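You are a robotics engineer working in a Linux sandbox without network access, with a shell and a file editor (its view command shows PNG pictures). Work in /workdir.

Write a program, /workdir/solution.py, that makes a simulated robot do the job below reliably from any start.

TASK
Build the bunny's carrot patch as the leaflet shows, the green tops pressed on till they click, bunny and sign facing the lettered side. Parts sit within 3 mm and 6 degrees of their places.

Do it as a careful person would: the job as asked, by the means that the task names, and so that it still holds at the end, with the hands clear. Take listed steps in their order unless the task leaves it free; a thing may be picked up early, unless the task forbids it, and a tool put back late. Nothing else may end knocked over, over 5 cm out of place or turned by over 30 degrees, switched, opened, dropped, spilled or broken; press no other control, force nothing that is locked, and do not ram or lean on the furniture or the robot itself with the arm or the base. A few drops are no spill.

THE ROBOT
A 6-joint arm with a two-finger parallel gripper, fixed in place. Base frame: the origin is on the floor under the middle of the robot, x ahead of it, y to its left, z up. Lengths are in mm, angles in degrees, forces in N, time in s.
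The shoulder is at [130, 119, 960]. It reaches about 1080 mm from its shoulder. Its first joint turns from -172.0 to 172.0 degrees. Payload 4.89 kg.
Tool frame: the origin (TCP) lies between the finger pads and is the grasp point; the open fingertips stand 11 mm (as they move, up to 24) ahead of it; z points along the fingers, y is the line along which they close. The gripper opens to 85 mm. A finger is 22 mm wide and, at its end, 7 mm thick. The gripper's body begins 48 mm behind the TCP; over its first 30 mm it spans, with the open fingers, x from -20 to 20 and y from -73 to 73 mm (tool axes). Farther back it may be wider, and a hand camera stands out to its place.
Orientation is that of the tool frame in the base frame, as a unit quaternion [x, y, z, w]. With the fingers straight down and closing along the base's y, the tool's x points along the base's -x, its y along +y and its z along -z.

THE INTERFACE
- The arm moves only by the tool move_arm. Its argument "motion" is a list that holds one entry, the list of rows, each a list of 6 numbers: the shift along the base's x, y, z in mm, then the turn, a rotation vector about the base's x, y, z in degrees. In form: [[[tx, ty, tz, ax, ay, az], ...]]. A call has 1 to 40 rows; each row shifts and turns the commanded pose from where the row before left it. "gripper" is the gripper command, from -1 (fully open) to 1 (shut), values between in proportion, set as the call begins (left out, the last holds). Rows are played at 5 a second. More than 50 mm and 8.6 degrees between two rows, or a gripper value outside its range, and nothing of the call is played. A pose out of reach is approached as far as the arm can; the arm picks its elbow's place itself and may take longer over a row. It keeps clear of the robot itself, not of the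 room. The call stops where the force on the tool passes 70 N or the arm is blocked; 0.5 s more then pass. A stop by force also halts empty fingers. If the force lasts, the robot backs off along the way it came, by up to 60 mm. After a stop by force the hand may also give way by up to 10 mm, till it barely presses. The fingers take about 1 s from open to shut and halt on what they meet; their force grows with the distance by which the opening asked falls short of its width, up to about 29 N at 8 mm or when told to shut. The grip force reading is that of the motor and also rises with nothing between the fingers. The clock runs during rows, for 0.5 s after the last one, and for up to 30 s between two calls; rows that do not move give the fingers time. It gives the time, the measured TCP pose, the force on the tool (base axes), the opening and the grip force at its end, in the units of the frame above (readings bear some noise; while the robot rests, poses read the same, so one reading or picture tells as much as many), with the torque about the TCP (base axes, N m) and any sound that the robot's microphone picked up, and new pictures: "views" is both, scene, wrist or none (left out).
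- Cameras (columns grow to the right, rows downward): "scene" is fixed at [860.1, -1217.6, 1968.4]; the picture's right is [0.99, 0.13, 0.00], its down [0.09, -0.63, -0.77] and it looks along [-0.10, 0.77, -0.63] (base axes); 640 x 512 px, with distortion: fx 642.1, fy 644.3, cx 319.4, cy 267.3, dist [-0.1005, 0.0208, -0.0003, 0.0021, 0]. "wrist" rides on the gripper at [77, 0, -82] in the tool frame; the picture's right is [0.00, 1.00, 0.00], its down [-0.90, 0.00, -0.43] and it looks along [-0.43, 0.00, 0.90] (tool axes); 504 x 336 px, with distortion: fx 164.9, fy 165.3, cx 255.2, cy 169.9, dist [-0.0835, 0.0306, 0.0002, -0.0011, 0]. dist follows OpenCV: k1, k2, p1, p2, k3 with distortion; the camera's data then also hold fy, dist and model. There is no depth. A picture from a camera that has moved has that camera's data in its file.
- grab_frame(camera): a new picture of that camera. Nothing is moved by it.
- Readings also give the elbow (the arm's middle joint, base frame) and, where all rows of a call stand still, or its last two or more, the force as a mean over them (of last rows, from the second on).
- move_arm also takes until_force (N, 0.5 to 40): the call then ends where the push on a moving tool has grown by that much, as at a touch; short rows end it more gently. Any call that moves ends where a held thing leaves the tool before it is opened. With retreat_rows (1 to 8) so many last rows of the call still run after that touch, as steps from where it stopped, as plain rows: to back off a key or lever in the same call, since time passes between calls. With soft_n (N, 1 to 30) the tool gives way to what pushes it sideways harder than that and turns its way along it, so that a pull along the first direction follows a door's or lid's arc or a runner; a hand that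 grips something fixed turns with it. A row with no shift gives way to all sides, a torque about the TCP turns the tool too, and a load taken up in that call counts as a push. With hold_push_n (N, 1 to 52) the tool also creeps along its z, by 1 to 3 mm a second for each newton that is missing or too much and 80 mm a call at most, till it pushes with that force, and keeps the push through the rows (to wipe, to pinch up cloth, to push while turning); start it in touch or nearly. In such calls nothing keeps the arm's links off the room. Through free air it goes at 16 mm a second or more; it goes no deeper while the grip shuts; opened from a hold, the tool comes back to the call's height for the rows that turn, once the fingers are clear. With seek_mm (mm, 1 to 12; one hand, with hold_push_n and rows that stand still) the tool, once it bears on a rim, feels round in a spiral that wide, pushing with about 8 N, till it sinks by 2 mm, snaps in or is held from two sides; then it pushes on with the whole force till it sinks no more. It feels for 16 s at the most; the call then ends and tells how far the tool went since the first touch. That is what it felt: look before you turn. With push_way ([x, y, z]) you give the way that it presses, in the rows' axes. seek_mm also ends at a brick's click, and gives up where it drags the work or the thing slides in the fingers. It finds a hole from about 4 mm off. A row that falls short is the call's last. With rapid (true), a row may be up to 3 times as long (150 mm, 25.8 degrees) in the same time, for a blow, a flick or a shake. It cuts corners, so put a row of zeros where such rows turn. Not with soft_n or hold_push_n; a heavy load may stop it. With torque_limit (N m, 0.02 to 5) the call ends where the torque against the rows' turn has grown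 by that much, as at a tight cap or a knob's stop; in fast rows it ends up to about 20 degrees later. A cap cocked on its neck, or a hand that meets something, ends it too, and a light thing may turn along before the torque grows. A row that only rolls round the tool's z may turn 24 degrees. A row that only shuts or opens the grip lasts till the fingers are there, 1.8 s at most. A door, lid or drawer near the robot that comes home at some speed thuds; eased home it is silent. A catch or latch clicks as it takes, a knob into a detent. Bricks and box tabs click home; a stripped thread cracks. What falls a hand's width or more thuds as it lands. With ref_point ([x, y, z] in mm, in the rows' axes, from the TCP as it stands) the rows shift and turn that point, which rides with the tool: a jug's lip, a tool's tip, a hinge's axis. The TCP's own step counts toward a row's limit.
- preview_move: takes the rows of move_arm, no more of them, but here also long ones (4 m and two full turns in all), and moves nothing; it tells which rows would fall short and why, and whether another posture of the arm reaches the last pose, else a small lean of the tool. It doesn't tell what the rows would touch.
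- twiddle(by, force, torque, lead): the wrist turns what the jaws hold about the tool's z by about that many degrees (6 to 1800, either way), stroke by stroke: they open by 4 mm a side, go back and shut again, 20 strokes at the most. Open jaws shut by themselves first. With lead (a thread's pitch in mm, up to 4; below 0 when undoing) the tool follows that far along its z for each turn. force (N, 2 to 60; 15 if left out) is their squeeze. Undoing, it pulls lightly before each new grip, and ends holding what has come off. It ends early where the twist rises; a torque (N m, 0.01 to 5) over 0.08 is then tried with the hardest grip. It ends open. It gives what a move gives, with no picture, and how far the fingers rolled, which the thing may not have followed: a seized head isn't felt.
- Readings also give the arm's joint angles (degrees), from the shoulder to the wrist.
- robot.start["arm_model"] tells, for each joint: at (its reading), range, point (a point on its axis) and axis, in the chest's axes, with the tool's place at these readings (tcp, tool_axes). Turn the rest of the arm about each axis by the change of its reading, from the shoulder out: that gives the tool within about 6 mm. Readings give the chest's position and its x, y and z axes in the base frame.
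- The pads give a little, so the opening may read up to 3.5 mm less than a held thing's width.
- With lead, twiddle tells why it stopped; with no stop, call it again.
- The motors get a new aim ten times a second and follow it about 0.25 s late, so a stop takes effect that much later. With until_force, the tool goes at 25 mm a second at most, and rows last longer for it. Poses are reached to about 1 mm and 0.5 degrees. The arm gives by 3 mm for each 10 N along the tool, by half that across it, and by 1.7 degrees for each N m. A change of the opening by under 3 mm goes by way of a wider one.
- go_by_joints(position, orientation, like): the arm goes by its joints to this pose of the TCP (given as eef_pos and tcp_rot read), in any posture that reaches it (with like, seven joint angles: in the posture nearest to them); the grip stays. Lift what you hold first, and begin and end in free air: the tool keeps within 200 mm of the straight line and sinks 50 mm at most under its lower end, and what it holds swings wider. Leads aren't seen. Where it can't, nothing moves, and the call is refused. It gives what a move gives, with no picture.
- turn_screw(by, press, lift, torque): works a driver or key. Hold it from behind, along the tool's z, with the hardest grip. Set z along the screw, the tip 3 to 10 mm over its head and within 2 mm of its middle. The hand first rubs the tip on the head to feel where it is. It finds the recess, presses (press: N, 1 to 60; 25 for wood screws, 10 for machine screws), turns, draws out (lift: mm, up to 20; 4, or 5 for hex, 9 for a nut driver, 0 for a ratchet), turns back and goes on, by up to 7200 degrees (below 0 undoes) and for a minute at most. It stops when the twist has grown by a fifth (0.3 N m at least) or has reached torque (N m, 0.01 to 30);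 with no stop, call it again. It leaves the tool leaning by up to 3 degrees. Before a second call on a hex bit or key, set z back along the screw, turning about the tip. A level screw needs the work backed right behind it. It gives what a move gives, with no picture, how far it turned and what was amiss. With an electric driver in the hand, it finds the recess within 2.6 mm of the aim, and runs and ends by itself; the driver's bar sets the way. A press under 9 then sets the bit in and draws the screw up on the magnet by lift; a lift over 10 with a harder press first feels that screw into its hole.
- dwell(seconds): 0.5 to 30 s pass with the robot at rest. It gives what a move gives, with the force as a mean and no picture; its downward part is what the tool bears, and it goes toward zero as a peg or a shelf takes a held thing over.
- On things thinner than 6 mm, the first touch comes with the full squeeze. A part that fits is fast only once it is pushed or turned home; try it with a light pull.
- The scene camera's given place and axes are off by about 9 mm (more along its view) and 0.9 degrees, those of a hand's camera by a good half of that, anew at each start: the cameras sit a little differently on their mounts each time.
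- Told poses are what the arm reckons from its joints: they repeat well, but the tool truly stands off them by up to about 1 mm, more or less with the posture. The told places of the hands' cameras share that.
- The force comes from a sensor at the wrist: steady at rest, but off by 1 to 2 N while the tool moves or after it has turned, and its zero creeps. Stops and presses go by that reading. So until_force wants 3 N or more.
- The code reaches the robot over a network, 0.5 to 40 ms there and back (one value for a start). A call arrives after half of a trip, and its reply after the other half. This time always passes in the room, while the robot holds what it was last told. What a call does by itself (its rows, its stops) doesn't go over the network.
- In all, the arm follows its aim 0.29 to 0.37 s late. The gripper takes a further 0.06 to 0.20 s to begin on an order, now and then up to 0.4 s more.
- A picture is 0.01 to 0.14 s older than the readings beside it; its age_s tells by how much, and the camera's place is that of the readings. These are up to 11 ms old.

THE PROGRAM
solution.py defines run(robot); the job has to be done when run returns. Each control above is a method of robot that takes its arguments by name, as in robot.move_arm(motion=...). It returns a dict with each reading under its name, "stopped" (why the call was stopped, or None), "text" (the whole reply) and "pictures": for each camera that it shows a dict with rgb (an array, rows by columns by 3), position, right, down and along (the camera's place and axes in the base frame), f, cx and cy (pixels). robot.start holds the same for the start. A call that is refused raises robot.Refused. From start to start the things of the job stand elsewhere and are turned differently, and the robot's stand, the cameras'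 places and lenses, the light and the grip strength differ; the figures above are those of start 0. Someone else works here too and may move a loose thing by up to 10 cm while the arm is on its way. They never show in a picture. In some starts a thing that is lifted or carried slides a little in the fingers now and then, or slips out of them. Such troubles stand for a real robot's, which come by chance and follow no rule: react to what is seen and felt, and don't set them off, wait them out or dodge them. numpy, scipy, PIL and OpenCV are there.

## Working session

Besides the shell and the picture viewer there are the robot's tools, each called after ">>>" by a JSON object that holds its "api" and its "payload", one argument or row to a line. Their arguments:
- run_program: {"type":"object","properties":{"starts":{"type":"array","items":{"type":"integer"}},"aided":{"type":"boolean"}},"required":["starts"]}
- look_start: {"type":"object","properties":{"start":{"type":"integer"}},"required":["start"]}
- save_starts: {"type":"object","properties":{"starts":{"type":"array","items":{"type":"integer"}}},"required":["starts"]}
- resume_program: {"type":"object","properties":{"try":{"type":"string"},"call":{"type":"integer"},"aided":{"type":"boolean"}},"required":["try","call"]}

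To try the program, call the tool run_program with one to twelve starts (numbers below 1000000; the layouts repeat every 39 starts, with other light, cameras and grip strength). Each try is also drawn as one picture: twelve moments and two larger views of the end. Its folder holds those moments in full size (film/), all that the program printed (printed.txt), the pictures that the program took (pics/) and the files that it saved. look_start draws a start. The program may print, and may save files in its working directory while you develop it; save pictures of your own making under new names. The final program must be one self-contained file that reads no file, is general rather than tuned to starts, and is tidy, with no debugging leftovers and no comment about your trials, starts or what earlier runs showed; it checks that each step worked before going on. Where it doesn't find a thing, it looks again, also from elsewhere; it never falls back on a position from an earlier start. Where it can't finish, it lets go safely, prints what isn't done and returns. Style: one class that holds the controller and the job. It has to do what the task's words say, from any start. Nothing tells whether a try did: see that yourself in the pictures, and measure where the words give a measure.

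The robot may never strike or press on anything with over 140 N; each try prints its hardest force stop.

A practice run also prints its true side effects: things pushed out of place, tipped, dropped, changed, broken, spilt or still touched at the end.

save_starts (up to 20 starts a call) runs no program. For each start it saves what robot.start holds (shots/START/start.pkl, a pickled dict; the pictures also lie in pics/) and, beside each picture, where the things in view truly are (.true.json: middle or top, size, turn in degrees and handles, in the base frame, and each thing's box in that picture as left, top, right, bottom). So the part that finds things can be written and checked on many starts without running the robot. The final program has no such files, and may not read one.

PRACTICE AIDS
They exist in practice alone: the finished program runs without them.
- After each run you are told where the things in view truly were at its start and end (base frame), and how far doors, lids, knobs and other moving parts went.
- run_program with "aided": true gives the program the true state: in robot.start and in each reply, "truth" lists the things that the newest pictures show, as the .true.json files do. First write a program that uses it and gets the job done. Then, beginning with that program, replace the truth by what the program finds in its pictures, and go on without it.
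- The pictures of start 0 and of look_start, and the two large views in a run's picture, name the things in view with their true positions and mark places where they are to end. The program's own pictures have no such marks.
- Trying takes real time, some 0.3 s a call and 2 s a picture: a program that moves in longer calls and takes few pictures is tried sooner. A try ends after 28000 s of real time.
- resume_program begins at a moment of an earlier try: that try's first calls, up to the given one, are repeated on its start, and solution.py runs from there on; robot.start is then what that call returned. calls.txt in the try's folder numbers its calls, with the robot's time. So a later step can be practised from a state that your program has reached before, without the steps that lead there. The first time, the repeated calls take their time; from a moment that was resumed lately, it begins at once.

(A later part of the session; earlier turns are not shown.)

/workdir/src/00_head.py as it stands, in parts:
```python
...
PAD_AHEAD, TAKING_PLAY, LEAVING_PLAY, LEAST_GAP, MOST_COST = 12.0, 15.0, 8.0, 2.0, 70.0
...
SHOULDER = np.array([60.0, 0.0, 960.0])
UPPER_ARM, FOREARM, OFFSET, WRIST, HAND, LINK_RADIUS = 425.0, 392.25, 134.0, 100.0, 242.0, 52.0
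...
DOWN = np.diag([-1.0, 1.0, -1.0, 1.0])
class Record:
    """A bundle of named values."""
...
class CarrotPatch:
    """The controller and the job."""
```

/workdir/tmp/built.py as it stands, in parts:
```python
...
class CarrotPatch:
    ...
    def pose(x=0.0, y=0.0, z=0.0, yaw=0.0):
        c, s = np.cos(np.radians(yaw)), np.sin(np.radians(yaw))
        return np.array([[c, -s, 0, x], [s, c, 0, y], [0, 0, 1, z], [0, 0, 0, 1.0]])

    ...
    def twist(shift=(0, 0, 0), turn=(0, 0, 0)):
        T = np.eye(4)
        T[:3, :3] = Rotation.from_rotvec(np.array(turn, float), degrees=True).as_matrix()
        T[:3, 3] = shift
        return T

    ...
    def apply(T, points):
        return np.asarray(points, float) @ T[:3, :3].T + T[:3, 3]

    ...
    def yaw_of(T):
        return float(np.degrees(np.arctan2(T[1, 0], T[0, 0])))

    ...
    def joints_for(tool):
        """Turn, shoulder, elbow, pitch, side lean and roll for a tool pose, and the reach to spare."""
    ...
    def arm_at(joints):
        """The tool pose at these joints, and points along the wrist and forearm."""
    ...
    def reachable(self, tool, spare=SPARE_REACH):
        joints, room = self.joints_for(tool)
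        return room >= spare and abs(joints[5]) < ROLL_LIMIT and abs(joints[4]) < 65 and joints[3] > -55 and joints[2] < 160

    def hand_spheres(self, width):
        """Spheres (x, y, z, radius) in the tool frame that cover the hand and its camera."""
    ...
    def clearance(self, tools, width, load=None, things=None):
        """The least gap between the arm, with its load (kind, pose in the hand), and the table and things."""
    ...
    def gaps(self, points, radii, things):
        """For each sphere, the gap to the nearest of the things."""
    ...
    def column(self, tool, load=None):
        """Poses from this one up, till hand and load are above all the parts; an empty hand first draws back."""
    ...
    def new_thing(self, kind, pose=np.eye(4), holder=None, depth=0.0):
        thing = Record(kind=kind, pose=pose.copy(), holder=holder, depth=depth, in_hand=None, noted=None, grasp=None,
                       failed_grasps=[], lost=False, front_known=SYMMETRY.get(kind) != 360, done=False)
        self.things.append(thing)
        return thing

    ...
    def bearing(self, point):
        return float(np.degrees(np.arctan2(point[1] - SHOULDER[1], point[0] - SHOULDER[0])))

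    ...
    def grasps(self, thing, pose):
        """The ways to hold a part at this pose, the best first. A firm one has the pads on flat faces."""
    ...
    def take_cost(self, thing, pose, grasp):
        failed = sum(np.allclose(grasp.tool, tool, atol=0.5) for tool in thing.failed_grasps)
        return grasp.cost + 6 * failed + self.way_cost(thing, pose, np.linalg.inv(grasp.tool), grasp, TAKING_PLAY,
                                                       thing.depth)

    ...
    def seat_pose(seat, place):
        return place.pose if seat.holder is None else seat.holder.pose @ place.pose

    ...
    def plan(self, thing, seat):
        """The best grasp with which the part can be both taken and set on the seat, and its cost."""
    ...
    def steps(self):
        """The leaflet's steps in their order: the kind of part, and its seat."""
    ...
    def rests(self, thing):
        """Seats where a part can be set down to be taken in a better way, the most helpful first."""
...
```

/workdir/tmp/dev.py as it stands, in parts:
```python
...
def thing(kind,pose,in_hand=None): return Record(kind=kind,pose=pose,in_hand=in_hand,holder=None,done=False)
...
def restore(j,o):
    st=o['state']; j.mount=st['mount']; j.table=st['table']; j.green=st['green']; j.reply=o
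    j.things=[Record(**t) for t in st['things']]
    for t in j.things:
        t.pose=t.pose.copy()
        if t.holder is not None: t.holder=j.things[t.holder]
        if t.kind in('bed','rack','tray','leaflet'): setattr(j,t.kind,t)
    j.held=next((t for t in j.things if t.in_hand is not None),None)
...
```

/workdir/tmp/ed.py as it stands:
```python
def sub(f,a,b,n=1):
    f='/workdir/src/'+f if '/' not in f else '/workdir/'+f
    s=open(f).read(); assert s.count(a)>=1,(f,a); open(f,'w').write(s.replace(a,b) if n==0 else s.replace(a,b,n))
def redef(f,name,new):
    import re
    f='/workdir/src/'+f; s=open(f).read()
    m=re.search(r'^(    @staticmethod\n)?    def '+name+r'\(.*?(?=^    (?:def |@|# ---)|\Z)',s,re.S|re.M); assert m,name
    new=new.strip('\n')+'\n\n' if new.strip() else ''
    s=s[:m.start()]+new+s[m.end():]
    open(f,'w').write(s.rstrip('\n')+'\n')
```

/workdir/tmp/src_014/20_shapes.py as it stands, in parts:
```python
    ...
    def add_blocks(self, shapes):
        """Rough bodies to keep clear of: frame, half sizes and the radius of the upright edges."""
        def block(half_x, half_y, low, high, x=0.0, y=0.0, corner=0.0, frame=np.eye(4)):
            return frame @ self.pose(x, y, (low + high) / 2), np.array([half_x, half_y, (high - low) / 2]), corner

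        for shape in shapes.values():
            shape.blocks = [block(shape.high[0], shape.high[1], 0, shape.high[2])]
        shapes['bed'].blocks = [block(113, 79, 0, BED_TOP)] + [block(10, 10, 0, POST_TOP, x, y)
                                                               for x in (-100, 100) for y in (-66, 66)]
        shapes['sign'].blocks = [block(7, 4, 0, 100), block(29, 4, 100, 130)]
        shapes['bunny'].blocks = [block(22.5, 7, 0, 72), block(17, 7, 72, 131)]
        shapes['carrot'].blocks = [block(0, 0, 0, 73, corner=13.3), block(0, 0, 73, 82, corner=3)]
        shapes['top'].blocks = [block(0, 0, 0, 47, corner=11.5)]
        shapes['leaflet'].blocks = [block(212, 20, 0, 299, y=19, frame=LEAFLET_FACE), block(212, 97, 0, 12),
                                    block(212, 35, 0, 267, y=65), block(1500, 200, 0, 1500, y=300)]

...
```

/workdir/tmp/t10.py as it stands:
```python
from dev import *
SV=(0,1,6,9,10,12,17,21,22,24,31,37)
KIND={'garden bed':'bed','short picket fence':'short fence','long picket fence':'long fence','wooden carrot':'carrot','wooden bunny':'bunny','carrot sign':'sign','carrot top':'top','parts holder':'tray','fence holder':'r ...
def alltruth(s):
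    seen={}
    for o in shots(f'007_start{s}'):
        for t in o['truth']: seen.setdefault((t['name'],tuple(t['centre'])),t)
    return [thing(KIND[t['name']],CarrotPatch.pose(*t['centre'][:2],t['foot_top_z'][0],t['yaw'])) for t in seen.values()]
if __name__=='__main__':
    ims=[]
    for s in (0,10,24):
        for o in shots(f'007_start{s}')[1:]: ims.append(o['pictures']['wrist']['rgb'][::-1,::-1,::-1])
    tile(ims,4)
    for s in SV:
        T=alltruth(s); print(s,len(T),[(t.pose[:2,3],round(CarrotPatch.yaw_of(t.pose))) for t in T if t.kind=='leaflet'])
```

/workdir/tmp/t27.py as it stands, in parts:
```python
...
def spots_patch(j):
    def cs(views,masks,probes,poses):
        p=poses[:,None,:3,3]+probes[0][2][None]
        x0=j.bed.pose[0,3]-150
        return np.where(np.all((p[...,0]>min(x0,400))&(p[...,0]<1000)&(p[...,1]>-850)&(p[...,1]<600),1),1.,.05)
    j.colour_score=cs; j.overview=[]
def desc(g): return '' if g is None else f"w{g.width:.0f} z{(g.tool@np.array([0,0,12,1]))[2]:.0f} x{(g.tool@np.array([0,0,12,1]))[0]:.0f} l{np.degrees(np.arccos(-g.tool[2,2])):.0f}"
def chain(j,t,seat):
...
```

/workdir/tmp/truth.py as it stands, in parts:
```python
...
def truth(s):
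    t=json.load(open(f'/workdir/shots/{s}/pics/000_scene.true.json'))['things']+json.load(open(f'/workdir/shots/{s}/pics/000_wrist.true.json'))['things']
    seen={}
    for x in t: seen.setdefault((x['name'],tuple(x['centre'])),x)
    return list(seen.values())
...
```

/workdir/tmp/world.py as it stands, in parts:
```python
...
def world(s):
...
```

```bash
cd /workdir; cat tmp/t27.py tmp/world.py tmp/t25.py tmp/truth.py tmp/ov2.py tmp/ov3.py; cat tmp/o1.txt tmp/o2.txt; ls runs
```

```text
from world import *
import time
def spots_patch(j):
    def cs(views,masks,probes,poses):
        p=poses[:,None,:3,3]+probes[0][2][None]
        x0=j.bed.pose[0,3]-150
        return np.where(np.all((p[...,0]>min(x0,400))&(p[...,0]<1000)&(p[...,1]>-850)&(p[...,1]<600),1),1.,.05)
    j.colour_score=cs; j.overview=[]
def desc(g): return '' if g is None else f"w{g.width:.0f} z{(g.tool@np.array([0,0,12,1]))[2]:.0f} x{(g.tool@np.array([0,0,12,1]))[0]:.0f} l{np.degrees(np.arccos(-g.tool[2,2])):.0f}"
def chain(j,t,seat):
    out=[]
    for _ in range(5):
        for target in itertools.chain([seat],j.rests(t)):
            g,c=j.plan(t,target)
            if g is not None: break
        else: return out+['FAIL']
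        p=j.best_place(t,np.linalg.inv(g.tool),g,target)[0]
        t.pose,t.holder,t.depth=j.seat_pose(target,p),target.holder,target.depth
        out.append(f"{getattr(target.holder,'kind','table')[:4]}{j.tilt_of(t.pose):.0f}({c:.0f} {desc(g)}{' s%d'%p.short if p.short else ''})")
        if target is seat: return out
    return out+['LOOP']
if __name__=='__main__':
  for s in map(int,sys.argv[1:]):
    j=world(s); spots_patch(j); line=[]; t0=time.time()
    for kind,seat in j.steps():
        parts=[t for t in j.things if t.kind==kind and not t.done]
        if not parts: continue
        t=min(parts,key=lambda p:j.plan(p,seat)[1] if len(parts)>1 else 0)
        r=chain(j,t,seat); t.done=True
        if len(r)>1 or 'FAIL' in r[0] or int(r[0].split('(')[1].split()[0])>20: line.append(kind[:2]+':'+'>'.join(r))
    print(s,f'{time.time()-t0:.0f}s',*line,flush=True)
from dev import *
from t10 import KIND,SV,alltruth
def world(s):
    j=make(s); T=[thing(KIND[t['name']],j.pose(*t['centre'][:2],t['foot_top_z'][0],t['yaw'])) for t in truth(s)]
    if s in SV: T=alltruth(s)+T
    def all_(k):
        out=[]
        for t in T:
            if t.kind==k and all(np.linalg.norm(t.pose[:2,3]-o[:2,3])>10 for o in out): out.append(t.pose)
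        return out
    j.bed=j.new_thing('bed',all_('bed')[0])
    L=all_('leaflet')
    if L: j.leaflet=j.new_thing('leaflet',L[0])
    elif s not in (0,30): j.leaflet=j.new_thing('leaflet',j.pose(j.bed.pose[0,3]+235,j.bed.pose[1,3],740,-90))
    lf=all_('long fence'); sf=all_('short fence'); m=(lf[0][:3,3]+lf[1][:3,3])/2; yaw=j.yaw_of(lf[0])
    R=j.pose(m[0],m[1],740,yaw)
    if j.apply(np.linalg.inv(R),sf[0][:3,3])[1]>0: R=R@j.pose(yaw=180)
    j.rack=j.new_thing('rack',R@j.pose(0,-50))
    for y,k in RACK_SLOTS: j.new_thing(k,j.rack.pose@j.pose(0,y,6),j.rack,14)
    tp=all_('top'); sg=all_('sign')
    tr=all_('tray')
    if not tr:
        if sg: tr=[sg[0]@j.pose(45,-70,-6)]
        else: tr=[j.pose(*np.mean([p[:2,3] for p in tp],0),740,j.yaw_of(tp[0]))@j.pose(0,70)]
    j.tray=j.new_thing('tray',tr[0])
    for x,y in TRAY_PEGS: j.new_thing('top',j.tray.pose@j.pose(x,y,24),j.tray,9)
    j.new_thing('sign',j.tray.pose@j.pose(*TRAY_SIGN,6),j.tray,18)
    for k in('carrot','bunny'):
        for p in all_(k): j.new_thing(k,p)
    return j
from dev import *
from t24 import KIND
import re,time
def held_shots(run):
    L=open(f'/workdir/runs/{run}/log.txt').read()
    return [(k,int(n)) for k,n in re.findall(r'held ([a-z ]+) (\d+) ',L)]
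def tr(j,o,t,v):
    P=v.tool@t.in_hand; c=j.apply(P,(0,0,j.shapes[t.kind].high[2]/2)); T=[x for x in o['truth'] if KIND.get(x['name'])==t.kind]
    x=min(T,key=lambda x:np.linalg.norm(np.array(x['centre'])-c)); U=j.upright(v.tool)
    return (U.T@(c-x['centre'])).round(1),round(j.tilt_of(P),1),x['tilt']
if __name__=='__main__':
  for a in sys.argv[1:]:
    run,n=a.split(':'); n=int(n); j,S=load(run); o=S[n]; restore(j,o); v=view(j,o); t=j.held
    k=n
    while any(x['in_hand'] is not None for x in S[k-1]['state']['things']): k-=1
    before=[x['in_hand'] for x in S[k]['state']['things'] if x['in_hand'] is not None][0]
    t.in_hand=before; pads=j.pad_frame(v.tool); res=[]; t0=time.time()
    for z in range(0,-36,-7):
      for ry in range(-28,29,7):
       for x in (-6,0,6):
        t.in_hand=before; j.nudge(t,np.array([x,0,z,0,ry,0.]),pads)
        e=t.noted=j.own_edges(v,t); nn=j.edge_geometry(v,t,e)[2]; e[:,15]*=np.where(abs(nn[:,1])>.8,2,.1)
        p=j.pad_frame(v.tool); j.align([v],t,(3.5,0,4,0,4,0),p,300)
        f=j.refine([v],t,(2,.1,3,.05,3,.05),p,reaches=(2,1.2))
        res.append((f.support,f.amount,j.untwist(np.linalg.inv(pads)@np.linalg.inv(before)@t.in_hand@pads)[[0,2,4]],tr(j,o,t,v)))
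    res.sort(key=lambda r:-r[0]); print(a,f'{time.time()-t0:.0f}s'); shown=[]
    for r in res:
        if all(np.abs(r[2]-q).max()>2.5 for q in shown): print(f'  {r[0]:.2f} {r[1]:.0f}',r[2].round(1),*r[3]); shown.append(r[2])
        if len(shown)>3: break
import json,pickle,numpy as np
def truth(s):
    t=json.load(open(f'/workdir/shots/{s}/pics/000_scene.true.json'))['things']+json.load(open(f'/workdir/shots/{s}/pics/000_wrist.true.json'))['things']
    seen={}
    for x in t: seen.setdefault((x['name'],tuple(x['centre'])),x)
    return list(seen.values())
def start(s): return pickle.load(open(f'/workdir/shots/{s}/start.pkl','rb'))
from dev import *
# ov2.py run:shot ... : close overlay of the held part (state after that shot)
ims=[]; cache={}
for a in sys.argv[1:]:
    run,n=a.split(':'); n=int(n.rstrip("_"))
    if run not in cache: cache[run]=load(run)
    j,S=cache[run]; restore(j,S[n+int(a[-1]!="_")]); v=view(j,S[n]); v0=v.rgb; v.rgb=255*(v0/255)**0.65
    for T in ([],[j.held]):
        im=overlay(j,v,T,k=5,gain=1.0); H,W=im.shape[:2]
        ims.append(im[H//2-480:H//2+420,W//2-140:W//2+100])
tile(ims,min(len(ims),8))
from dev import *
# ov3.py run:shot:kind,kind ... : whole-picture overlay (state after that shot)
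ims=[]; cache={}
for a in sys.argv[1:]:
    run,n,kinds=(a.split(':')+[''])[:3]; n=int(n)
    if run not in cache: cache[run]=load(run)
    j,S=cache[run]; restore(j,S[min(n+1,len(S)-1)]); v=view(j,S[n]); v.rgb=255*(v.rgb/255)**0.7
    ims.append(overlay(j,v,[t for t in j.things if any(k and k in t.kind for k in kinds.split(','))],k=2,gain=1.0))
tile(ims,min(len(ims),2))
10 32s bu:FAIL ca:FAIL lo:bed0(31 w6 z38 x0 l0 s40)
0 43s lo:bed0(31 w6 z38 x0 l0 s40)
1 46s lo:bed0(31 w6 z38 x0 l0 s40)
2 36s lo:bed0(31 w6 z38 x0 l0 s40)
3 46s ca:FAIL lo:bed0(31 w6 z38 x0 l0 s40)
4 41s lo:bed0(31 w6 z38 x0 l0 s40)
13 31s bu:FAIL ca:bed0(34 w26 z56 x0 l24) lo:bed0(31 w6 z38 x0 l0 s40)
21 29s ca:bed0(25 w26 z46 x0 l40) ca:FAIL lo:bed0(31 w6 z38 x0 l0 s40)
23 44s bu:bed0(32 w13 z116 x0 l32) lo:bed0(31 w6 z38 x0 l0 s40)
25 37s bu:FAIL lo:bed0(31 w6 z38 x0 l0 s40)
33 30s ca:FAIL lo:bed0(31 w6 z38 x0 l0 s40)
36 28s ca:bed0(35 w26 z56 x0 l40) ca:FAIL lo:bed0(31 w6 z38 x0 l0 s40)
38 44s bu:tabl0(10 w14 z88 x0 l40)>bed0(1 w14 z88 x0 l0) ca:FAIL lo:bed0(34 w6 z46 x-69 l0)
002_start1
004_start2
005_start5
006_start18
007_start0
007_start1
007_start10
007_start12
007_start17
007_start21
007_start22
007_start24
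007_start31
007_start37
007_start6
007_start9
008_start10
008_start21
008_start24
008_start37
009_start19
010_start19
011_start19
012_start19
012_start8
013_start2
013_start8
014_start10
014_start13
014_start16
014_start20
014_start21
014_start3
```

View /workdir/start0/pics/000_scene.png

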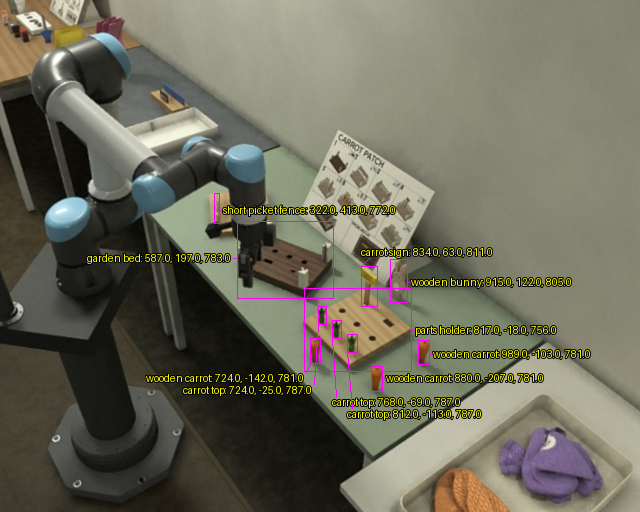

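```bash
cd /workdir/tmp; cat > t28.py <<'E'
from t27 import *
def why(j,thing,pose,grasp,play,depth):
    in_hand=np.linalg.inv(grasp.tool)
    tool, load, width = pose @ np.linalg.inv(in_hand), (thing.kind, in_hand), grasp.width + play
    if tool[2, 2] > -0.25 or not j.reachable(tool): return 'reach'
    if not j.reachable(j.pose(z=depth + 12) @ tool): return 'lift'
    others = j.others(thing)
    if any(j.clearance([tool], opening, None, others) < grasp.least_gap for opening in (width, grasp.width)):
        bad=[o.kind for o in others if j.clearance([tool],width,None,[o])<grasp.least_gap]; return 'hit '+','.join(bad[:2]) if len(bad)<5 else 'hit table'
    laden, empty = j.column(tool, load), j.column(tool)
    if not all(j.reachable(step) for step in laden + empty): return 'colreach'
    if j.clearance(laden + empty, width, None, others)<2: return 'colhit '+','.join([o.kind for o in others if j.clearance(laden+empty,width,None,[o])<grasp.least_gap][:2])
    drawn_in = [step for step in laden if not np.allclose(step[:2, 3], tool[:2, 3])]
    if drawn_in and j.clearance(drawn_in, width, load, others)<2: return 'drawnhit'
    if j.clearance(empty, width, None, [Record(kind=thing.kind, pose=pose)])<2: return 'self'
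    return 'ok'
import collections
for a in sys.argv[1:]:
    s,k=a.split(':'); j=world(int(s)); spots_patch(j)
    for kind,seat in j.steps():
        parts=[t for t in j.things if t.kind==kind and not t.done]
        if not parts: continue
        t=min(parts,key=lambda p:j.plan(p,seat)[1] if len(parts)>1 else 0)
        r=chain(j,t,seat); t.done=True
        if 'FAIL' in r:
            print(s,kind,t.pose[:3,3],round(j.yaw_of(t.pose)),'r',np.linalg.norm(t.pose[:2,3]-SHOULDER[:2]).round(),'bearing',round(j.bearing(t.pose[:3,3])),r)
            print('  ',collections.Counter(why(j,t,t.pose,g,TAKING_PLAY,t.depth) for g in j.grasps(t,t.pose)))
            print('  ',sorted((round(j.take_cost(t,t.pose,g)),desc(g)) for g in j.grasps(t,t.pose))[:4], len(list(j.rests(t))))
            if kind==k: break
E
python3 t28.py 10:carrot 3:carrot > o1.txt & python3 t28.py 13:bunny 33:carrot 21:carrot > o2.txt; wait; cat o1.txt o2.txt
```

```text
10 bunny [ 869. -628.  740.] 17 r 1024.0 bearing -38 ['FAIL']
   Counter({'reach': 94, 'hit leaflet': 6, 'hit leaflet,sign': 2})
13 bunny [ 725. -706.  740.] -116 r 970.0 bearing -47 ['FAIL']
   Counter({'reach': 88, 'self': 10, 'ok': 2, 'hit top,top': 2})Traceback (most recent call last):
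  File "/workdir/tmp/t28.py", line 28, in <module>
    print('  ',sorted((round(j.take_cost(t,t.pose,g)),desc(g)) for g in j.grasps(t,t.pose))[:4], len(list(j.rests(t))))
               ~~~~~~^^^^^^^^^^^^^^^^^^^^^^^^^^^^^^^^^^^^^^^^^^^^^^^^^^^^^^^^^^^^^^^^^^^^^^
  File "/workdir/tmp/t28.py", line 28, in <genexpr>
    print('  ',sorted((round(j.take_cost(t,t.pose,g)),desc(g)) for g in j.grasps(t,t.pose))[:4], len(list(j.rests(t))))
                       ~~~~~^^^^^^^^^^^^^^^^^^^^^^^^^
OverflowError: cannot convert float infinity to integer
Traceback (most recent call last):
  File "/workdir/tmp/t28.py", line 28, in <module>
    print('  ',sorted((round(j.take_cost(t,t.pose,g)),desc(g)) for g in j.grasps(t,t.pose))[:4], len(list(j.rests(t))))
               ~~~~~~^^^^^^^^^^^^^^^^^^^^^^^^^^^^^^^^^^^^^^^^^^^^^^^^^^^^^^^^^^^^^^^^^^^^^^
  File "/workdir/tmp/t28.py", line 28, in <genexpr>
    print('  ',sorted((round(j.take_cost(t,t.pose,g)),desc(g)) for g in j.grasps(t,t.pose))[:4], len(list(j.rests(t))))
                       ~~~~~^^^^^^^^^^^^^^^^^^^^^^^^^
OverflowError: cannot convert float infinity to integer
```

```bash
cd /workdir/tmp; sed -i 's/(round(j.take_cost(t,t.pose,g)),desc(g))/(round(min(999,j.take_cost(t,t.pose,g))),desc(g))/' t28.py
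python3 t28.py 10:carrot 3:carrot 25:bunny > o1.txt & python3 t28.py 13:bunny 33:carrot 21:carrot > o2.txt; wait; cat o1.txt o2.txt
```

```text
10 bunny [ 869. -628.  740.] 17 r 1024.0 bearing -38 ['FAIL']
   Counter({'reach': 94, 'hit leaflet': 6, 'hit leaflet,sign': 2})
   [(999, 'w13 z116 x0 l0'), (999, 'w13 z116 x0 l0'), (999, 'w13 z116 x0 l16'), (999, 'w13 z116 x0 l16')] 7
10 carrot [ 712. -515.  740.] -9 r 831.0 bearing -38 ['FAIL']
   Counter({'hit leaflet': 428, 'reach': 248, 'hit table': 57, 'hit bed,leaflet': 46, 'hit leaflet,sign': 18, 'hit leaflet,long fence': 12, 'hit leaflet,short fence': 2, 'hit leaflet,tray': 2, 'lift': 2, 'hit leaflet,carrot': 1})
   [(999, 'w26 z46 x0 l0'), (999, 'w26 z46 x0 l0'), (999, 'w26 z46 x0 l0'), (999, 'w26 z46 x0 l0')] 8
3 carrot [ 689. -644.  740.] -75 r 900.0 bearing -46 ['FAIL']
   Counter({'reach': 402, 'hit leaflet': 306, 'hit table': 51, 'hit bed,leaflet': 26, 'hit leaflet,sign': 13, 'hit leaflet,bunny': 6, 'hit leaflet,tray': 5, 'hit leaflet,long fence': 4, 'lift': 2, 'hit leaflet,carrot': 1})
   [(999, 'w26 z46 x0 l0'), (999, 'w26 z46 x0 l0'), (999, 'w26 z46 x0 l0'), (999, 'w26 z46 x0 l0')] 8
25 bunny [ 695. -783.  740.] 50 r 1008.0 bearing -51 ['FAIL']
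   Counter({'reach': 91, 'self': 8, 'hit bed,short fence': 3})
   [(999, 'w13 z116 x0 l0'), (999, 'w13 z116 x0 l0'), (999, 'w13 z116 x0 l16'), (999, 'w13 z116 x0 l16')] 8
13 bunny [ 725. -706.  740.] -116 r 970.0 bearing -47 ['FAIL']
   Counter({'reach': 88, 'self': 10, 'ok': 2, 'hit top,top': 2})
   [(11, 'w34 z85 x0 l16'), (12, 'w34 z85 x0 l16'), (999, 'w13 z116 x0 l0'), (999, 'w13 z116 x0 l0')] 8
33 carrot [ 699. -397.  740.] -138 r 752.0 bearing -32 ['FAIL']
   Counter({'hit leaflet': 372, 'hit bed,leaflet': 196, 'reach': 156, 'hit table': 75, 'hit leaflet,carrot': 6, 'lift': 6, 'hit leaflet,short fence': 2, 'hit leaflet,long fence': 2, 'hit leaflet,sign': 1})
   [(999, 'w26 z46 x0 l0'), (999, 'w26 z46 x0 l0'), (999, 'w26 z46 x0 l0'), (999, 'w26 z46 x0 l0')] 7
21 carrot [ 816. -518.  740.] 22 r 916.0 bearing -34 ['FAIL']
   Counter({'reach': 436, 'hit leaflet': 281, 'hit table': 42, 'lift': 24, 'hit leaflet,sign': 13, 'hit bed,leaflet': 10, 'hit leaflet,tray': 7, 'hit leaflet,short fence': 2, 'hit leaflet,top': 1})
   [(999, 'w26 z46 x0 l0'), (999, 'w26 z46 x0 l0'), (999, 'w26 z46 x0 l0'), (999, 'w26 z46 x0 l0')] 8
```

```bash
cd /workdir/tmp; cat > t29.py <<'E'
from world import *
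for s in range(39):
    T=truth(s); L=[t for t in T if t['name']=='leaflet']; B=[t for t in T if t['name']=='garden bed'][0]
    if s in SV:
        LL=[t.pose for t in alltruth(s) if t.kind=='leaflet']
        if LL and not L: L=[dict(centre=LL[0][:3,3].round(),yaw=round(CarrotPatch.yaw_of(LL[0])))]
    j=world(s); bn=[t for t in j.things if t.kind=='bunny']
    print(s,'bed',B['centre'][:2],B['yaw'],'leaf',(list(L[0]['centre'][:2]),L[0]['yaw']) if L else None,'bunny',bn[0].pose[:2,3] if bn else None)
E
python3 t29.py; python3 - <<'E'
import sys; sys.path.insert(0,'/workdir/tmp')
from dev import *
for r in ('014_start10','014_start3','014_start21','014_start13'):
    j,S=load(r); restore(j,S[20]); print(r,j.leaflet.pose[:2,3],j.yaw_of(j.leaflet.pose),j.bed.pose[:2,3])
E
```

```text
0 bed [587.0, 197.0] 159.0 leaf None bunny [915. 122.]
1 bed [617.0, -446.0] -96.0 leaf None bunny [ 723. -727.]
2 bed [495.0, -385.0] -76.0 leaf ([783.0, -371.0], -91.0) bunny [ 641. -475.]
3 bed [536.0, -456.0] -91.0 leaf None bunny [ 663. -515.]
4 bed [536.0, -298.0] -24.0 leaf None bunny [ 417. -443.]
5 bed [487.0, -377.0] -2.0 leaf ([731.0, -281.0], -89.0) bunny [ 692. -677.]
6 bed [616.0, -219.0] -179.0 leaf None bunny [ 502. -694.]
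7 bed [625.0, -310.0] -12.0 leaf None bunny [ 601. -451.]
8 bed [647.0, -322.0] -107.0 leaf ([874.0, -330.0], -90.0) bunny [ 703. -485.]
9 bed [447.0, -388.0] 141.0 leaf ([734.0, -405.0], -90.0) bunny [ 415. -849.]
10 bed [537.0, -419.0] -90.0 leaf None bunny [ 869. -628.]
11 bed [509.0, -395.0] -93.0 leaf ([727.0, -368.0], -90.0) bunny [ 589. -572.]
12 bed [537.0, -316.0] 84.0 leaf ([762.0, -320.0], -86.0) bunny [ 424. -803.]
13 bed [514.0, -266.0] -109.0 leaf ([779.0, -324.0], -93.0) bunny [ 725. -706.]
14 bed [506.0, -441.0] -67.0 leaf None bunny [ 625. -811.]
15 bed [443.0, -242.0] 162.0 leaf ([770.0, -297.0], -92.0) bunny [ 550. -716.]
16 bed [551.0, -332.0] -93.0 leaf None bunny [ 691. -385.]
17 bed [406.0, -412.0] 98.0 leaf ([735.0, -445.0], -90.0) bunny [ 506. -578.]
18 bed [505.0, -306.0] -87.0 leaf ([785.0, -295.0], -90.0) bunny [ 376. -367.]
19 bed [511.0, -340.0] 75.0 leaf ([733.0, -354.0], -91.0) bunny [ 308. -368.]
20 bed [553.0, -272.0] -120.0 leaf None bunny [ 414. -475.]
21 bed [594.0, -285.0] 92.0 leaf None bunny [ 733. -372.]
22 bed [452.0, -392.0] -144.0 leaf ([782.0, -379.0], -90.0) bunny [ 625. -393.]
23 bed [561.0, -409.0] -169.0 leaf None bunny [ 740. -775.]
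24 bed [414.0, -395.0] -90.0 leaf ([785.0, -395.0], -90.0) bunny [ 374. -570.]
25 bed [495.0, -455.0] -106.0 leaf ([722.0, -443.0], -91.0) bunny [ 695. -783.]
26 bed [473.0, -337.0] 49.0 leaf None bunny [ 649. -749.]
27 bed [638.0, -270.0] -100.0 leaf None bunny [ 467. -468.]
28 bed [423.0, -336.0] 164.0 leaf None bunny [ 662. -654.]
29 bed [551.0, -251.0] -98.0 leaf ([785.0, -295.0], -90.0) bunny [ 594. -412.]
30 bed [635.0, -33.0] -152.0 leaf None bunny [ 919. -198.]
31 bed [560.0, -219.0] -176.0 leaf ([np.float64(865.0), np.float64(-208.0)], -93) bunny [ 526. -410.]
32 bed [452.0, -340.0] -86.0 leaf ([735.0, -345.0], -90.0) bunny [ 341. -490.]
33 bed [524.0, -359.0] 130.0 leaf None bunny [ 392. -589.]
34 bed [548.0, -321.0] -101.0 leaf ([835.0, -345.0], -90.0) bunny [ 702. -505.]
35 bed [611.0, -283.0] -84.0 leaf None bunny [ 718. -550.]
36 bed [584.0, -420.0] 93.0 leaf None bunny [ 522. -805.]
37 bed [441.0, -457.0] -9.0 leaf ([698.0, -428.0], -88.0) bunny [ 375. -898.]
38 bed [500.0, -389.0] 3.0 leaf None bunny [ 618. -876.]
014_start10 [ 872.27 -343.99] -89.99848327417305 [ 538.01 -418.91]
014_start3 [ 835.79 -445.77] -91.12894531282062 [ 535.45 -456.54]
014_start21 [ 936.6  -256.72] -91.25226619229292 [ 593.12 -284.95]
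014_start13 [ 780.18 -323.77] -93.7454828082038 [ 513.71 -265.69]
```

```bash
cd /workdir/tmp; python3 - <<'E'
from ed import *
sub('tmp/world.py',"""    elif s not in (0,30): j.leaflet=j.new_thing('leaflet',j.pose(j.bed.pose[0,3]+235,j.bed.pose[1,3],740,-90))
""","""    elif s not in (0,30):
        far=max([t.pose[0,3] for t in T if t.kind in('carrot','bunny')])
        xy={10:(872,-344),3:(836,-446),21:(937,-257)}.get(s,(max(j.bed.pose[0,3]+260,far+30),j.bed.pose[1,3]))
        j.leaflet=j.new_thing('leaflet',j.pose(*xy,740,-90))
""")
E
cat > t30.py <<'E'
from t27 import *
exec(open('t28.py').read().split('import collections')[0].split('\n',1)[1])
for s in map(int,sys.argv[1:]):
    j=world(s); spots_patch(j); t=[t for t in j.things if t.kind=='bunny'][0]
    print(s,t.pose[:2,3],j.yaw_of(t.pose),j.bearing(t.pose[:3,3]))
    for g in j.grasps(t,t.pose):
        w=why(j,t,t.pose,g,TAKING_PLAY,0)
        if w!='reach':
            tool=t.pose@g.tool
            print('  ',desc(g),w,j.joints_for(tool)[0].round(),round(j.joints_for(tool)[1]),[round(j.clearance([p],g.width+15,None,[t]),1) for p in j.column(tool)], round(min(999,j.take_cost(t,t.pose,g))))
E
python3 t30.py 10 13 25
```

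```text
10 [ 869. -628.] 17.000000000000004 -37.821009737574734
   w34 z85 x0 l40 hit leaflet [ -40.   10.   21.   35.  -20. -154.] 13 [np.float64(1.8), np.float64(4.2), np.float64(7.3), np.float64(7.3), np.float64(7.3), np.float64(9.4), np.float64(9.4), np.float64(18.0), np.float64(31.1), np.float64(38.4)] 999
   w34 z85 x0 l40 hit leaflet [-40.  10.  21.  35. -20.  26.] 13 [np.float64(1.8), np.float64(4.2), np.float64(7.3), np.float64(7.3), np.float64(7.3), np.float64(9.4), np.float64(9.4), np.float64(18.0), np.float64(31.1), np.float64(38.4)] 999
   w34 z85 x0 l48 hit leaflet [ -39.   11.   28.   43.  -24. -156.] 24 [np.float64(1.8), np.float64(3.5), np.float64(7.3), np.float64(7.3), np.float64(7.4), np.float64(12.6), np.float64(12.6), np.float64(18.8), np.float64(30.2), np.float64(39.7)] 999
   w34 z85 x0 l48 hit leaflet [-39.  11.  28.  43. -24.  24.] 24 [np.float64(1.8), np.float64(3.5), np.float64(7.3), np.float64(7.3), np.float64(7.4), np.float64(12.6), np.float64(12.6), np.float64(18.8), np.float64(30.2), np.float64(41.9)] 999
   w34 z85 x0 l56 hit leaflet [ -39.    9.   30.   51.  -28. -159.] 27 [np.float64(1.8), np.float64(2.9), np.float64(6.2), np.float64(7.3), np.float64(8.5), np.float64(16.1), np.float64(16.1), np.float64(19.9), np.float64(29.4), np.float64(40.6)] 999
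   w34 z85 x0 l56 hit leaflet [-39.   9.  30.  51. -28.  21.] 27 [np.float64(1.8), np.float64(2.9), np.float64(6.2), np.float64(7.3), np.float64(8.5), np.float64(16.1), np.float64(16.1), np.float64(19.9), np.float64(29.4), np.float64(41.9), np.float64(58.7)] 999
   w34 z85 x0 l64 hit leaflet,carrot [ -38.    5.   28.   59.  -31. -163.] 24 [np.float64(1.8), np.float64(2.6), np.float64(4.9), np.float64(7.3), np.float64(10.3), np.float64(19.4), np.float64(19.4), np.float64(21.2), np.float64(28.7), np.float64(39.1), np.float64(41.1)] 999
   w34 z85 x0 l64 hit leaflet,carrot [-38.   5.  28.  59. -31.  17.] 24 [np.float64(1.8), np.float64(2.6), np.float64(4.9), np.float64(7.3), np.float64(10.3), np.float64(19.4), np.float64(19.4), np.float64(21.2), np.float64(28.7), np.float64(39.1), np.float64(76.5)] 999
13 [ 725. -706.] -116.00000000000001 -46.71293001122061
   w34 z85 x0 l16 ok [-57.  17.  22.  14.   8. -30.] 15 [np.float64(2.6), np.float64(7.3), np.float64(7.3), np.float64(7.3), np.float64(7.3), np.float64(7.3), np.float64(7.4), np.float64(17.6), np.float64(33.4)] 11
   w34 z85 x0 l16 ok [-57.  17.  22.  14.   8. 150.] 15 [np.float64(2.6), np.float64(7.3), np.float64(7.3), np.float64(7.3), np.float64(7.3), np.float64(7.3), np.float64(7.4), np.float64(17.6), np.float64(33.4)] 12
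   w34 z85 x0 l24 self [-58.  23.  38.  21.  12. -30.] 45 [np.float64(1.9), np.float64(6.5), np.float64(7.3), np.float64(7.3), np.float64(7.3), np.float64(7.3), np.float64(7.5), np.float64(17.3), np.float64(33.0), np.float64(35.2)] 999
   w34 z85 x0 l24 self [-58.  23.  38.  21.  12. 150.] 45 [np.float64(1.9), np.float64(6.5), np.float64(7.3), np.float64(7.3), np.float64(7.3), np.float64(7.3), np.float64(7.5), np.float64(17.3), np.float64(33.0), np.float64(35.2)] 999
   w34 z85 x0 l32 self [-59.  26.  48.  28.  17. -29.] 70 [np.float64(1.8), np.float64(5.2), np.float64(7.3), np.float64(7.3), np.float64(7.3), np.float64(7.4), np.float64(7.7), np.float64(17.7), np.float64(32.1), np.float64(36.8)] 999
   w34 z85 x0 l32 self [-59.  26.  48.  28.  17. 151.] 70 [np.float64(1.8), np.float64(5.2), np.float64(7.3), np.float64(7.3), np.float64(7.3), np.float64(7.4), np.float64(7.7), np.float64(17.7), np.float64(32.1), np.float64(36.8)] 999
   w34 z85 x0 l40 self [-60.  26.  55.  35.  21. -27.] 91 [np.float64(1.8), np.float64(4.2), np.float64(7.3), np.float64(7.3), np.float64(7.3), np.float64(9.4), np.float64(9.4), np.float64(18.0), np.float64(31.1), np.float64(38.4)] 999
   w34 z85 x0 l40 self [-60.  26.  55.  35.  21. 153.] 91 [np.float64(1.8), np.float64(4.2), np.float64(7.3), np.float64(7.3), np.float64(7.3), np.float64(9.4), np.float64(9.4), np.float64(18.0), np.float64(31.1), np.float64(38.4)] 999
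   w34 z85 x0 l48 self [-61.  26.  59.  42.  25. -25.] 106 [np.float64(1.8), np.float64(3.5), np.float64(7.3), np.float64(7.3), np.float64(7.4), np.float64(12.6), np.float64(12.6), np.float64(18.8), np.float64(30.2), np.float64(41.9)] 999
   w34 z85 x0 l48 self [-61.  26.  59.  42.  25. 155.] 106 [np.float64(1.8), np.float64(3.5), np.float64(7.3), np.float64(7.3), np.float64(7.4), np.float64(12.6), np.float64(12.6), np.float64(18.8), np.float64(30.2), np.float64(39.7)] 999
   w34 z85 x0 l56 self [-62.  23.  61.  50.  29. -22.] 113 [np.float64(1.8), np.float64(2.9), np.float64(6.2), np.float64(7.3), np.float64(8.5), np.float64(16.1), np.float64(16.1), np.float64(19.9), np.float64(29.4), np.float64(41.9), np.float64(58.7)] 999
   w34 z85 x0 l56 self [-62.  23.  61.  50.  29. 158.] 113 [np.float64(1.8), np.float64(2.9), np.float64(6.2), np.float64(7.3), np.float64(8.5), np.float64(16.1), np.float64(16.1), np.float64(19.9), np.float64(29.4), np.float64(40.6)] 999
   w34 z85 x0 l64 hit top,top [-63.  20.  61.  59.  33. -18.] 112 [np.float64(1.8), np.float64(2.6), np.float64(4.9), np.float64(7.3), np.float64(10.3), np.float64(19.4), np.float64(19.4), np.float64(21.2), np.float64(28.7), np.float64(39.1), np.float64(76.5)] 999
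   w34 z85 x0 l64 hit top,top [-63.  20.  61.  59.  33. 162.] 112 [np.float64(1.8), np.float64(2.6), np.float64(4.9), np.float64(7.3), np.float64(10.3), np.float64(19.4), np.float64(19.4), np.float64(21.2), np.float64(28.7), np.float64(39.1), np.float64(41.1)] 999
25 [ 695. -783.] 50.0 -50.95852140090265
   w34 z85 x0 l24 self [-61.  13.  18.  23.   8. 161.] 10 [np.float64(1.9), np.float64(6.5), np.float64(7.3), np.float64(7.3), np.float64(7.3), np.float64(7.3), np.float64(7.5), np.float64(17.3), np.float64(33.0), np.float64(35.2)] 999
   w34 z85 x0 l24 self [-61.  13.  18.  23.   8. -19.] 10 [np.float64(1.9), np.float64(6.5), np.float64(7.3), np.float64(7.3), np.float64(7.3), np.float64(7.3), np.float64(7.5), np.float64(17.3), np.float64(33.0), np.float64(35.2)] 999
   w34 z85 x0 l32 self [-61.  19.  35.  30.  11. 162.] 37 [np.float64(1.8), np.float64(5.2), np.float64(7.3), np.float64(7.3), np.float64(7.3), np.float64(7.4), np.float64(7.7), np.float64(17.7), np.float64(32.1), np.float64(36.8)] 999
   w34 z85 x0 l32 self [-61.  19.  35.  30.  11. -18.] 37 [np.float64(1.8), np.float64(5.2), np.float64(7.3), np.float64(7.3), np.float64(7.3), np.float64(7.4), np.float64(7.7), np.float64(17.7), np.float64(32.1), np.float64(36.8)] 999
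   w34 z85 x0 l40 self [-62.  21.  44.  38.  14. 163.] 58 [np.float64(1.8), np.float64(4.2), np.float64(7.3), np.float64(7.3), np.float64(7.3), np.float64(9.4), np.float64(9.4), np.float64(18.0), np.float64(31.1), np.float64(38.4)] 999
   w34 z85 x0 l40 colhit sign [-62.  21.  44.  38.  14. -17.] 58 [np.float64(1.8), np.float64(4.2), np.float64(7.3), np.float64(7.3), np.float64(7.3), np.float64(9.4), np.float64(9.4), np.float64(18.0), np.float64(31.1), np.float64(38.4)] 999
   w34 z85 x0 l48 self [-63.  21.  49.  46.  17. 164.] 74 [np.float64(1.8), np.float64(3.5), np.float64(7.3), np.float64(7.3), np.float64(7.4), np.float64(12.6), np.float64(12.6), np.float64(18.8), np.float64(30.2), np.float64(39.7)] 999
   w34 z85 x0 l48 colhit sign [-63.  21.  49.  46.  17. -16.] 74 [np.float64(1.8), np.float64(3.5), np.float64(7.3), np.float64(7.3), np.float64(7.4), np.float64(12.6), np.float64(12.6), np.float64(18.8), np.float64(30.2), np.float64(41.9)] 999
   w34 z85 x0 l56 hit bed [-63.  19.  52.  54.  19. 166.] 82 [np.float64(1.8), np.float64(2.9), np.float64(6.2), np.float64(7.3), np.float64(8.5), np.float64(16.1), np.float64(16.1), np.float64(19.9), np.float64(29.4), np.float64(40.6)] 999
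   w34 z85 x0 l56 hit bed [-63.  19.  52.  54.  19. -14.] 82 [np.float64(1.8), np.float64(2.9), np.float64(6.2), np.float64(7.3), np.float64(8.5), np.float64(16.1), np.float64(16.1), np.float64(19.9), np.float64(29.4), np.float64(41.9), np.float64(58.7)] 999
   w34 z85 x0 l64 hit bed,top [-64.  16.  52.  62.  21. -11.] 82 [np.float64(1.8), np.float64(2.6), np.float64(4.9), np.float64(7.3), np.float64(10.3), np.float64(19.4), np.float64(19.4), np.float64(21.2), np.float64(28.7), np.float64(39.1), np.float64(76.5)] 999
```

```bash
cd /workdir/tmp; python3 - <<'E'
from ed import *
sub('20_shapes.py',"[block(22.5, 7, 0, 72), block(17, 7, 72, 131)]","[block(22.5, 7, 0, 66), block(17.5, 7, 66, 131)]")
E
cat > t31.py <<'E'
from t27 import *
j=world(10); t=[t for t in j.things if t.kind=='bunny'][0]; L=j.leaflet
B=j.shapes['leaflet'].blocks
def rep(tool,w):
    out=[]
    for b in B:
        j.shapes['leaflet'].blocks=[b]
        sp=j.hand_spheres(w); links=j.arm_at(j.joints_for(tool)[0])[1]
        g1=j.gaps(j.apply(tool,sp[:,:3]),sp[:,3],[L]); g2=j.gaps(links,LINK_RADIUS,[L])
        out.append((round(g1.min()),round(g2.min()),int(g2.argmin())))
    j.shapes['leaflet'].blocks=B
    return out
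for g in j.grasps(t,t.pose):
    tool=t.pose@g.tool
    if j.joints_for(tool)[1]>-15 and abs(j.joints_for(tool)[0][5])<90: print(desc(g),j.joints_for(tool)[0].round(),round(j.joints_for(tool)[1]),rep(tool,g.width+15))
print()
for dy in (-15,-30):
  for g in j.grasps(t,t.pose):
    tool=t.pose@j.pose(yaw=dy)@g.tool
    if g.width<15 and j.joints_for(tool)[1]>0 and abs(j.joints_for(tool)[0][5])<90: print(dy,desc(g),j.joints_for(tool)[0].round(),round(j.joints_for(tool)[1]),rep(tool,g.width+15))
E
python3 t31.py; python3 ov3.py 014_start10:12:leaflet,bunny 014_start10:13:leaflet,bunny 014_start10:11:leaflet,bunny 014_start10:10:leaflet,bunny
```

```text
w14 z88 x0 l48 [-56.   0.   0.  18.  45. -65.] -6 [(32, 113, 13), (79, 173, 13), (52, 143, 13), (81, 182, 13)]
w14 z88 x0 l56 [-57.  -1.   2.  22.  53. -63.] 0 [(34, 120, 13), (78, 164, 13), (52, 158, 13), (82, 193, 13)]
w34 z85 x0 l32 [-41.   2.   0.  28. -16.  28.] -3 [(-23, -3, 13), (83, 173, 13), (-5, 11, 13), (48, 81, 13)]
w14 z88 x0 l64 [-58.  -2.   5.  28.  60. -59.] 1 [(35, 123, 13), (79, 152, 13), (53, 170, 13), (82, 200, 0)]
w34 z85 x0 l40 [-40.  10.  21.  35. -20.  26.] 13 [(-31, -6, 13), (74, 146, 10), (-8, 15, 13), (51, 85, 13)]
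w34 z85 x0 l48 [-39.  11.  28.  43. -24.  24.] 24 [(-33, -9, 13), (55, 109, 10), (-8, 20, 13), (54, 90, 13)]
w34 z85 x0 l56 [-39.   9.  30.  51. -28.  21.] 27 [(-36, -14, 13), (36, 70, 10), (-8, 24, 13), (56, 94, 13)]
w34 z85 x0 l64 [-38.   5.  28.  59. -31.  17.] 24 [(-41, -21, 13), (17, 28, 10), (-8, 28, 13), (58, 98, 13)]
w13 z116 x0 l48 [-56.   2.   0.  18.  45. -65.] -7 [(36, 122, 13), (102, 198, 13), (53, 143, 13), (82, 182, 13)]
w13 z116 x0 l56 [-57.   2.   4.  22.  53. -63.] 1 [(37, 129, 13), (102, 187, 13), (53, 158, 13), (82, 193, 13)]
w13 z116 x0 l64 [-58.   2.   9.  28.  60. -59.] 3 [(39, 132, 13), (102, 174, 13), (53, 170, 13), (82, 200, 0)]

-15 w14 z88 x0 l40 [-53.  11.  20.  26.  32. -48.] 12 [(18, 90, 13), (78, 175, 13), (51, 114, 13), (87, 166, 13)]
-15 w14 z88 x0 l48 [-54.  13.  28.  32.  38. -45.] 25 [(19, 97, 13), (78, 162, 13), (51, 131, 13), (87, 184, 13)]
-15 w14 z88 x0 l56 [-56.  11.  32.  39.  44. -41.] 31 [(20, 102, 13), (78, 148, 13), (52, 145, 13), (87, 199, 13)]
-15 w14 z88 x0 l64 [-57.   8.  31.  47.  50. -36.] 29 [(21, 103, 13), (69, 133, 13), (52, 157, 13), (87, 200, 0)]
-15 w13 z116 x0 l40 [-53.  12.  19.  26.  32. -48.] 11 [(23, 101, 13), (102, 200, 0), (51, 114, 13), (87, 166, 13)]
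-15 w13 z116 x0 l48 [-54.  15.  28.  32.  38. -45.] 25 [(25, 108, 13), (102, 188, 13), (52, 131, 13), (86, 184, 13)]
-15 w13 z116 x0 l56 [-56.  14.  32.  39.  44. -41.] 33 [(26, 113, 13), (100, 173, 13), (52, 145, 13), (87, 199, 13)]
-15 w13 z116 x0 l64 [-57.  11.  32.  47.  50. -36.] 32 [(27, 114, 13), (86, 157, 13), (53, 157, 13), (87, 200, 0)]
-30 w14 z88 x0 l32 [-50.  12.  20.  27.  19. -33.] 12 [(3, 66, 13), (78, 181, 13), (40, 83, 13), (83, 143, 13)]
-30 w14 z88 x0 l40 [-51.  16.  32.  33.  23. -31.] 32 [(4, 74, 13), (78, 167, 13), (44, 100, 13), (83, 163, 13)]
-30 w14 z88 x0 l48 [-52.  17.  39.  41.  28. -29.] 47 [(5, 80, 13), (74, 151, 13), (47, 116, 13), (83, 181, 13)]
-30 w14 z88 x0 l56 [-53.  15.  42.  49.  32. -25.] 54 [(5, 83, 13), (59, 135, 13), (50, 130, 13), (83, 196, 13)]
-30 w14 z88 x0 l64 [-54.  12.  41.  57.  36. -21.] 53 [(4, 83, 13), (44, 119, 13), (51, 141, 13), (83, 200, 0)]
-30 w13 z116 x0 l32 [-50.  13.  18.  27.  19. -33.] 10 [(10, 77, 13), (102, 200, 0), (41, 83, 13), (83, 143, 13)]
-30 w13 z116 x0 l40 [-51.  18.  32.  33.  23. -31.] 32 [(12, 86, 13), (102, 194, 13), (44, 100, 13), (83, 163, 13)]
-30 w13 z116 x0 l48 [-52.  19.  39.  41.  28. -29.] 47 [(12, 92, 13), (99, 178, 13), (48, 116, 13), (83, 181, 13)]
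-30 w13 z116 x0 l56 [-53.  18.  43.  49.  32. -25.] 56 [(12, 95, 13), (82, 162, 13), (51, 130, 13), (83, 196, 13)]
-30 w13 z116 x0 l64 [-54.  15.  43.  57.  36. -21.] 56 [(11, 96, 13), (66, 144, 13), (51, 141, 13), (84, 200, 0)]
```

View /workdir/shots/10/pics/000_scene.png

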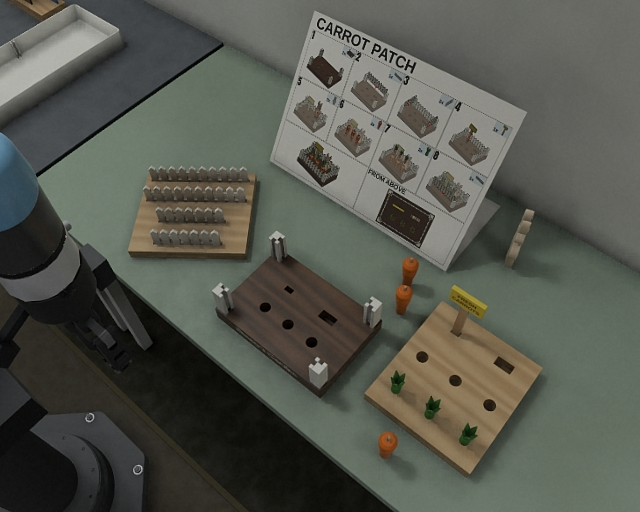

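```bash
cd /workdir/tmp; cat > t32.py <<'E'
from t27 import *
j=world(2); spots_patch(j)
for kind,seat in j.steps():
    parts=[t for t in j.things if t.kind==kind and not t.done]; t=parts[0]
    if len(seat.places)>10 and 'fence' in kind: break
    t.pose,t.holder,t.done=j.seat_pose(seat,seat.places[0]),seat.holder,True
P=j.seat_pose(seat,seat.places[0])
for z in (30,38,46):
  for x in (0,25,60,69,75):
    for lean in (0,16,32):
      tool=j.pose(x,0,z)@j.twist(turn=(0,lean,0))@DOWN@j.pose(z=-PAD_AHEAD)
      print(z,x,lean,[round(min(j.clearance([j.pose(z=s)@P@tool],w,None,j.others(t)) for w in (6,14))) for s in range(0,45,5)], end=' | ')
    print()
E
python3 t32.py
```

```text
30 0 0 [-8, -8, -8, -8, -8, -7, -7, -2, 3] | 30 0 16 [-8, -8, -8, -8, -8, -8, -6, -1, 4] | 30 0 32 [-8, -8, -8, -8, -8, -5, -3, -1, 3] | 
30 25 0 [-2, -2, -2, -2, -1, 0, 0, 2, 6] | 30 25 16 [-8, -8, -8, -8, -8, -8, -8, -6, -1] | 30 25 32 [-8, -8, -8, -8, -8, -8, -8, -8, -7] | 
30 60 0 [-8, -8, -8, -8, -8, -8, -7, -2, 3] | 30 60 16 [-3, -3, -3, -3, -3, -3, -3, 0, 5] | 30 60 32 [-6, -6, -3, 2, 7, 7, 7, 7, 9] | 
30 69 0 [-8, -8, -8, -7, -7, -5, -4, -1, 4] | 30 69 16 [-6, -1, 4, 5, 5, 5, 5, 7, 9] | 30 69 32 [-7, -6, -3, 2, 5, 6, 10, 12, 12] | 
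30 75 0 [-2, -2, -2, -2, -1, 0, 0, 2, 4] | 30 75 16 [-6, -1, 1, 1, 4, 4, 5, 7, 8] | 30 75 32 [-6, -6, -3, 0, 0, 4, 6, 6, 10] | 
38 0 0 [-8, -8, -8, -7, -7, -4, 1, 6, 9] | 38 0 16 [-8, -8, -8, -8, -8, -3, 2, 6, 9] | 38 0 32 [-8, -8, -8, -5, -4, -2, 1, 5, 8] | 
38 25 0 [-2, -2, -1, -1, 0, 1, 4, 8, 13] | 38 25 16 [-8, -8, -8, -8, -8, -7, -3, 2, 7] | 38 25 32 [-8, -8, -8, -8, -8, -8, -8, -4, 1] | 
38 60 0 [-8, -8, -8, -8, -8, -4, 1, 6, 9] | 38 60 16 [-3, -3, -3, -3, -3, -1, 3, 7, 9] | 38 60 32 [-5, 0, 5, 7, 7, 7, 8, 10, 10] | 
38 69 0 [-8, -8, -7, -6, -5, -3, 2, 6, 10] | 38 69 16 [2, 5, 5, 5, 5, 6, 8, 11, 11] | 38 69 32 [-5, 0, 5, 5, 9, 12, 12, 12, 12] | 
38 75 0 [-2, -2, -1, -1, 0, 1, 4, 6, 11] | 38 75 16 [1, 1, 2, 4, 4, 6, 8, 8, 11] | 38 75 32 [-5, 0, 0, 2, 6, 6, 8, 11, 13] | 
46 0 0 [-8, -8, -7, -6, -1, 4, 8, 9, 9] | 46 0 16 [-8, -8, -8, -5, 0, 4, 8, 9, 10] | 46 0 32 [-8, -7, -5, -2, 0, 4, 7, 10, 10] | 
46 25 0 [-1, -1, 0, 1, 3, 7, 11, 13, 14] | 46 25 16 [-8, -8, -8, -8, -5, 0, 5, 10, 11] | 46 25 32 [-8, -8, -8, -8, -8, -6, -1, 4, 9] | 
46 60 0 [-8, -8, -8, -6, -1, 4, 9, 9, 10] | 46 60 16 [-3, -3, -3, -2, 1, 6, 9, 10, 10] | 46 60 32 [3, 7, 7, 7, 7, 10, 10, 10, 10] | 
46 69 0 [-7, -7, -5, -4, 0, 4, 9, 10, 11] | 46 69 16 [5, 5, 5, 5, 7, 10, 11, 11, 11] | 46 69 32 [3, 5, 7, 11, 12, 12, 12, 12, 12] | 
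46 75 0 [-1, -1, 0, 1, 3, 5, 9, 13, 14] | 46 75 16 [1, 4, 4, 5, 7, 8, 9, 13, 14] | 46 75 32 [0, 0, 5, 6, 7, 11, 13, 15, 15] | 
```

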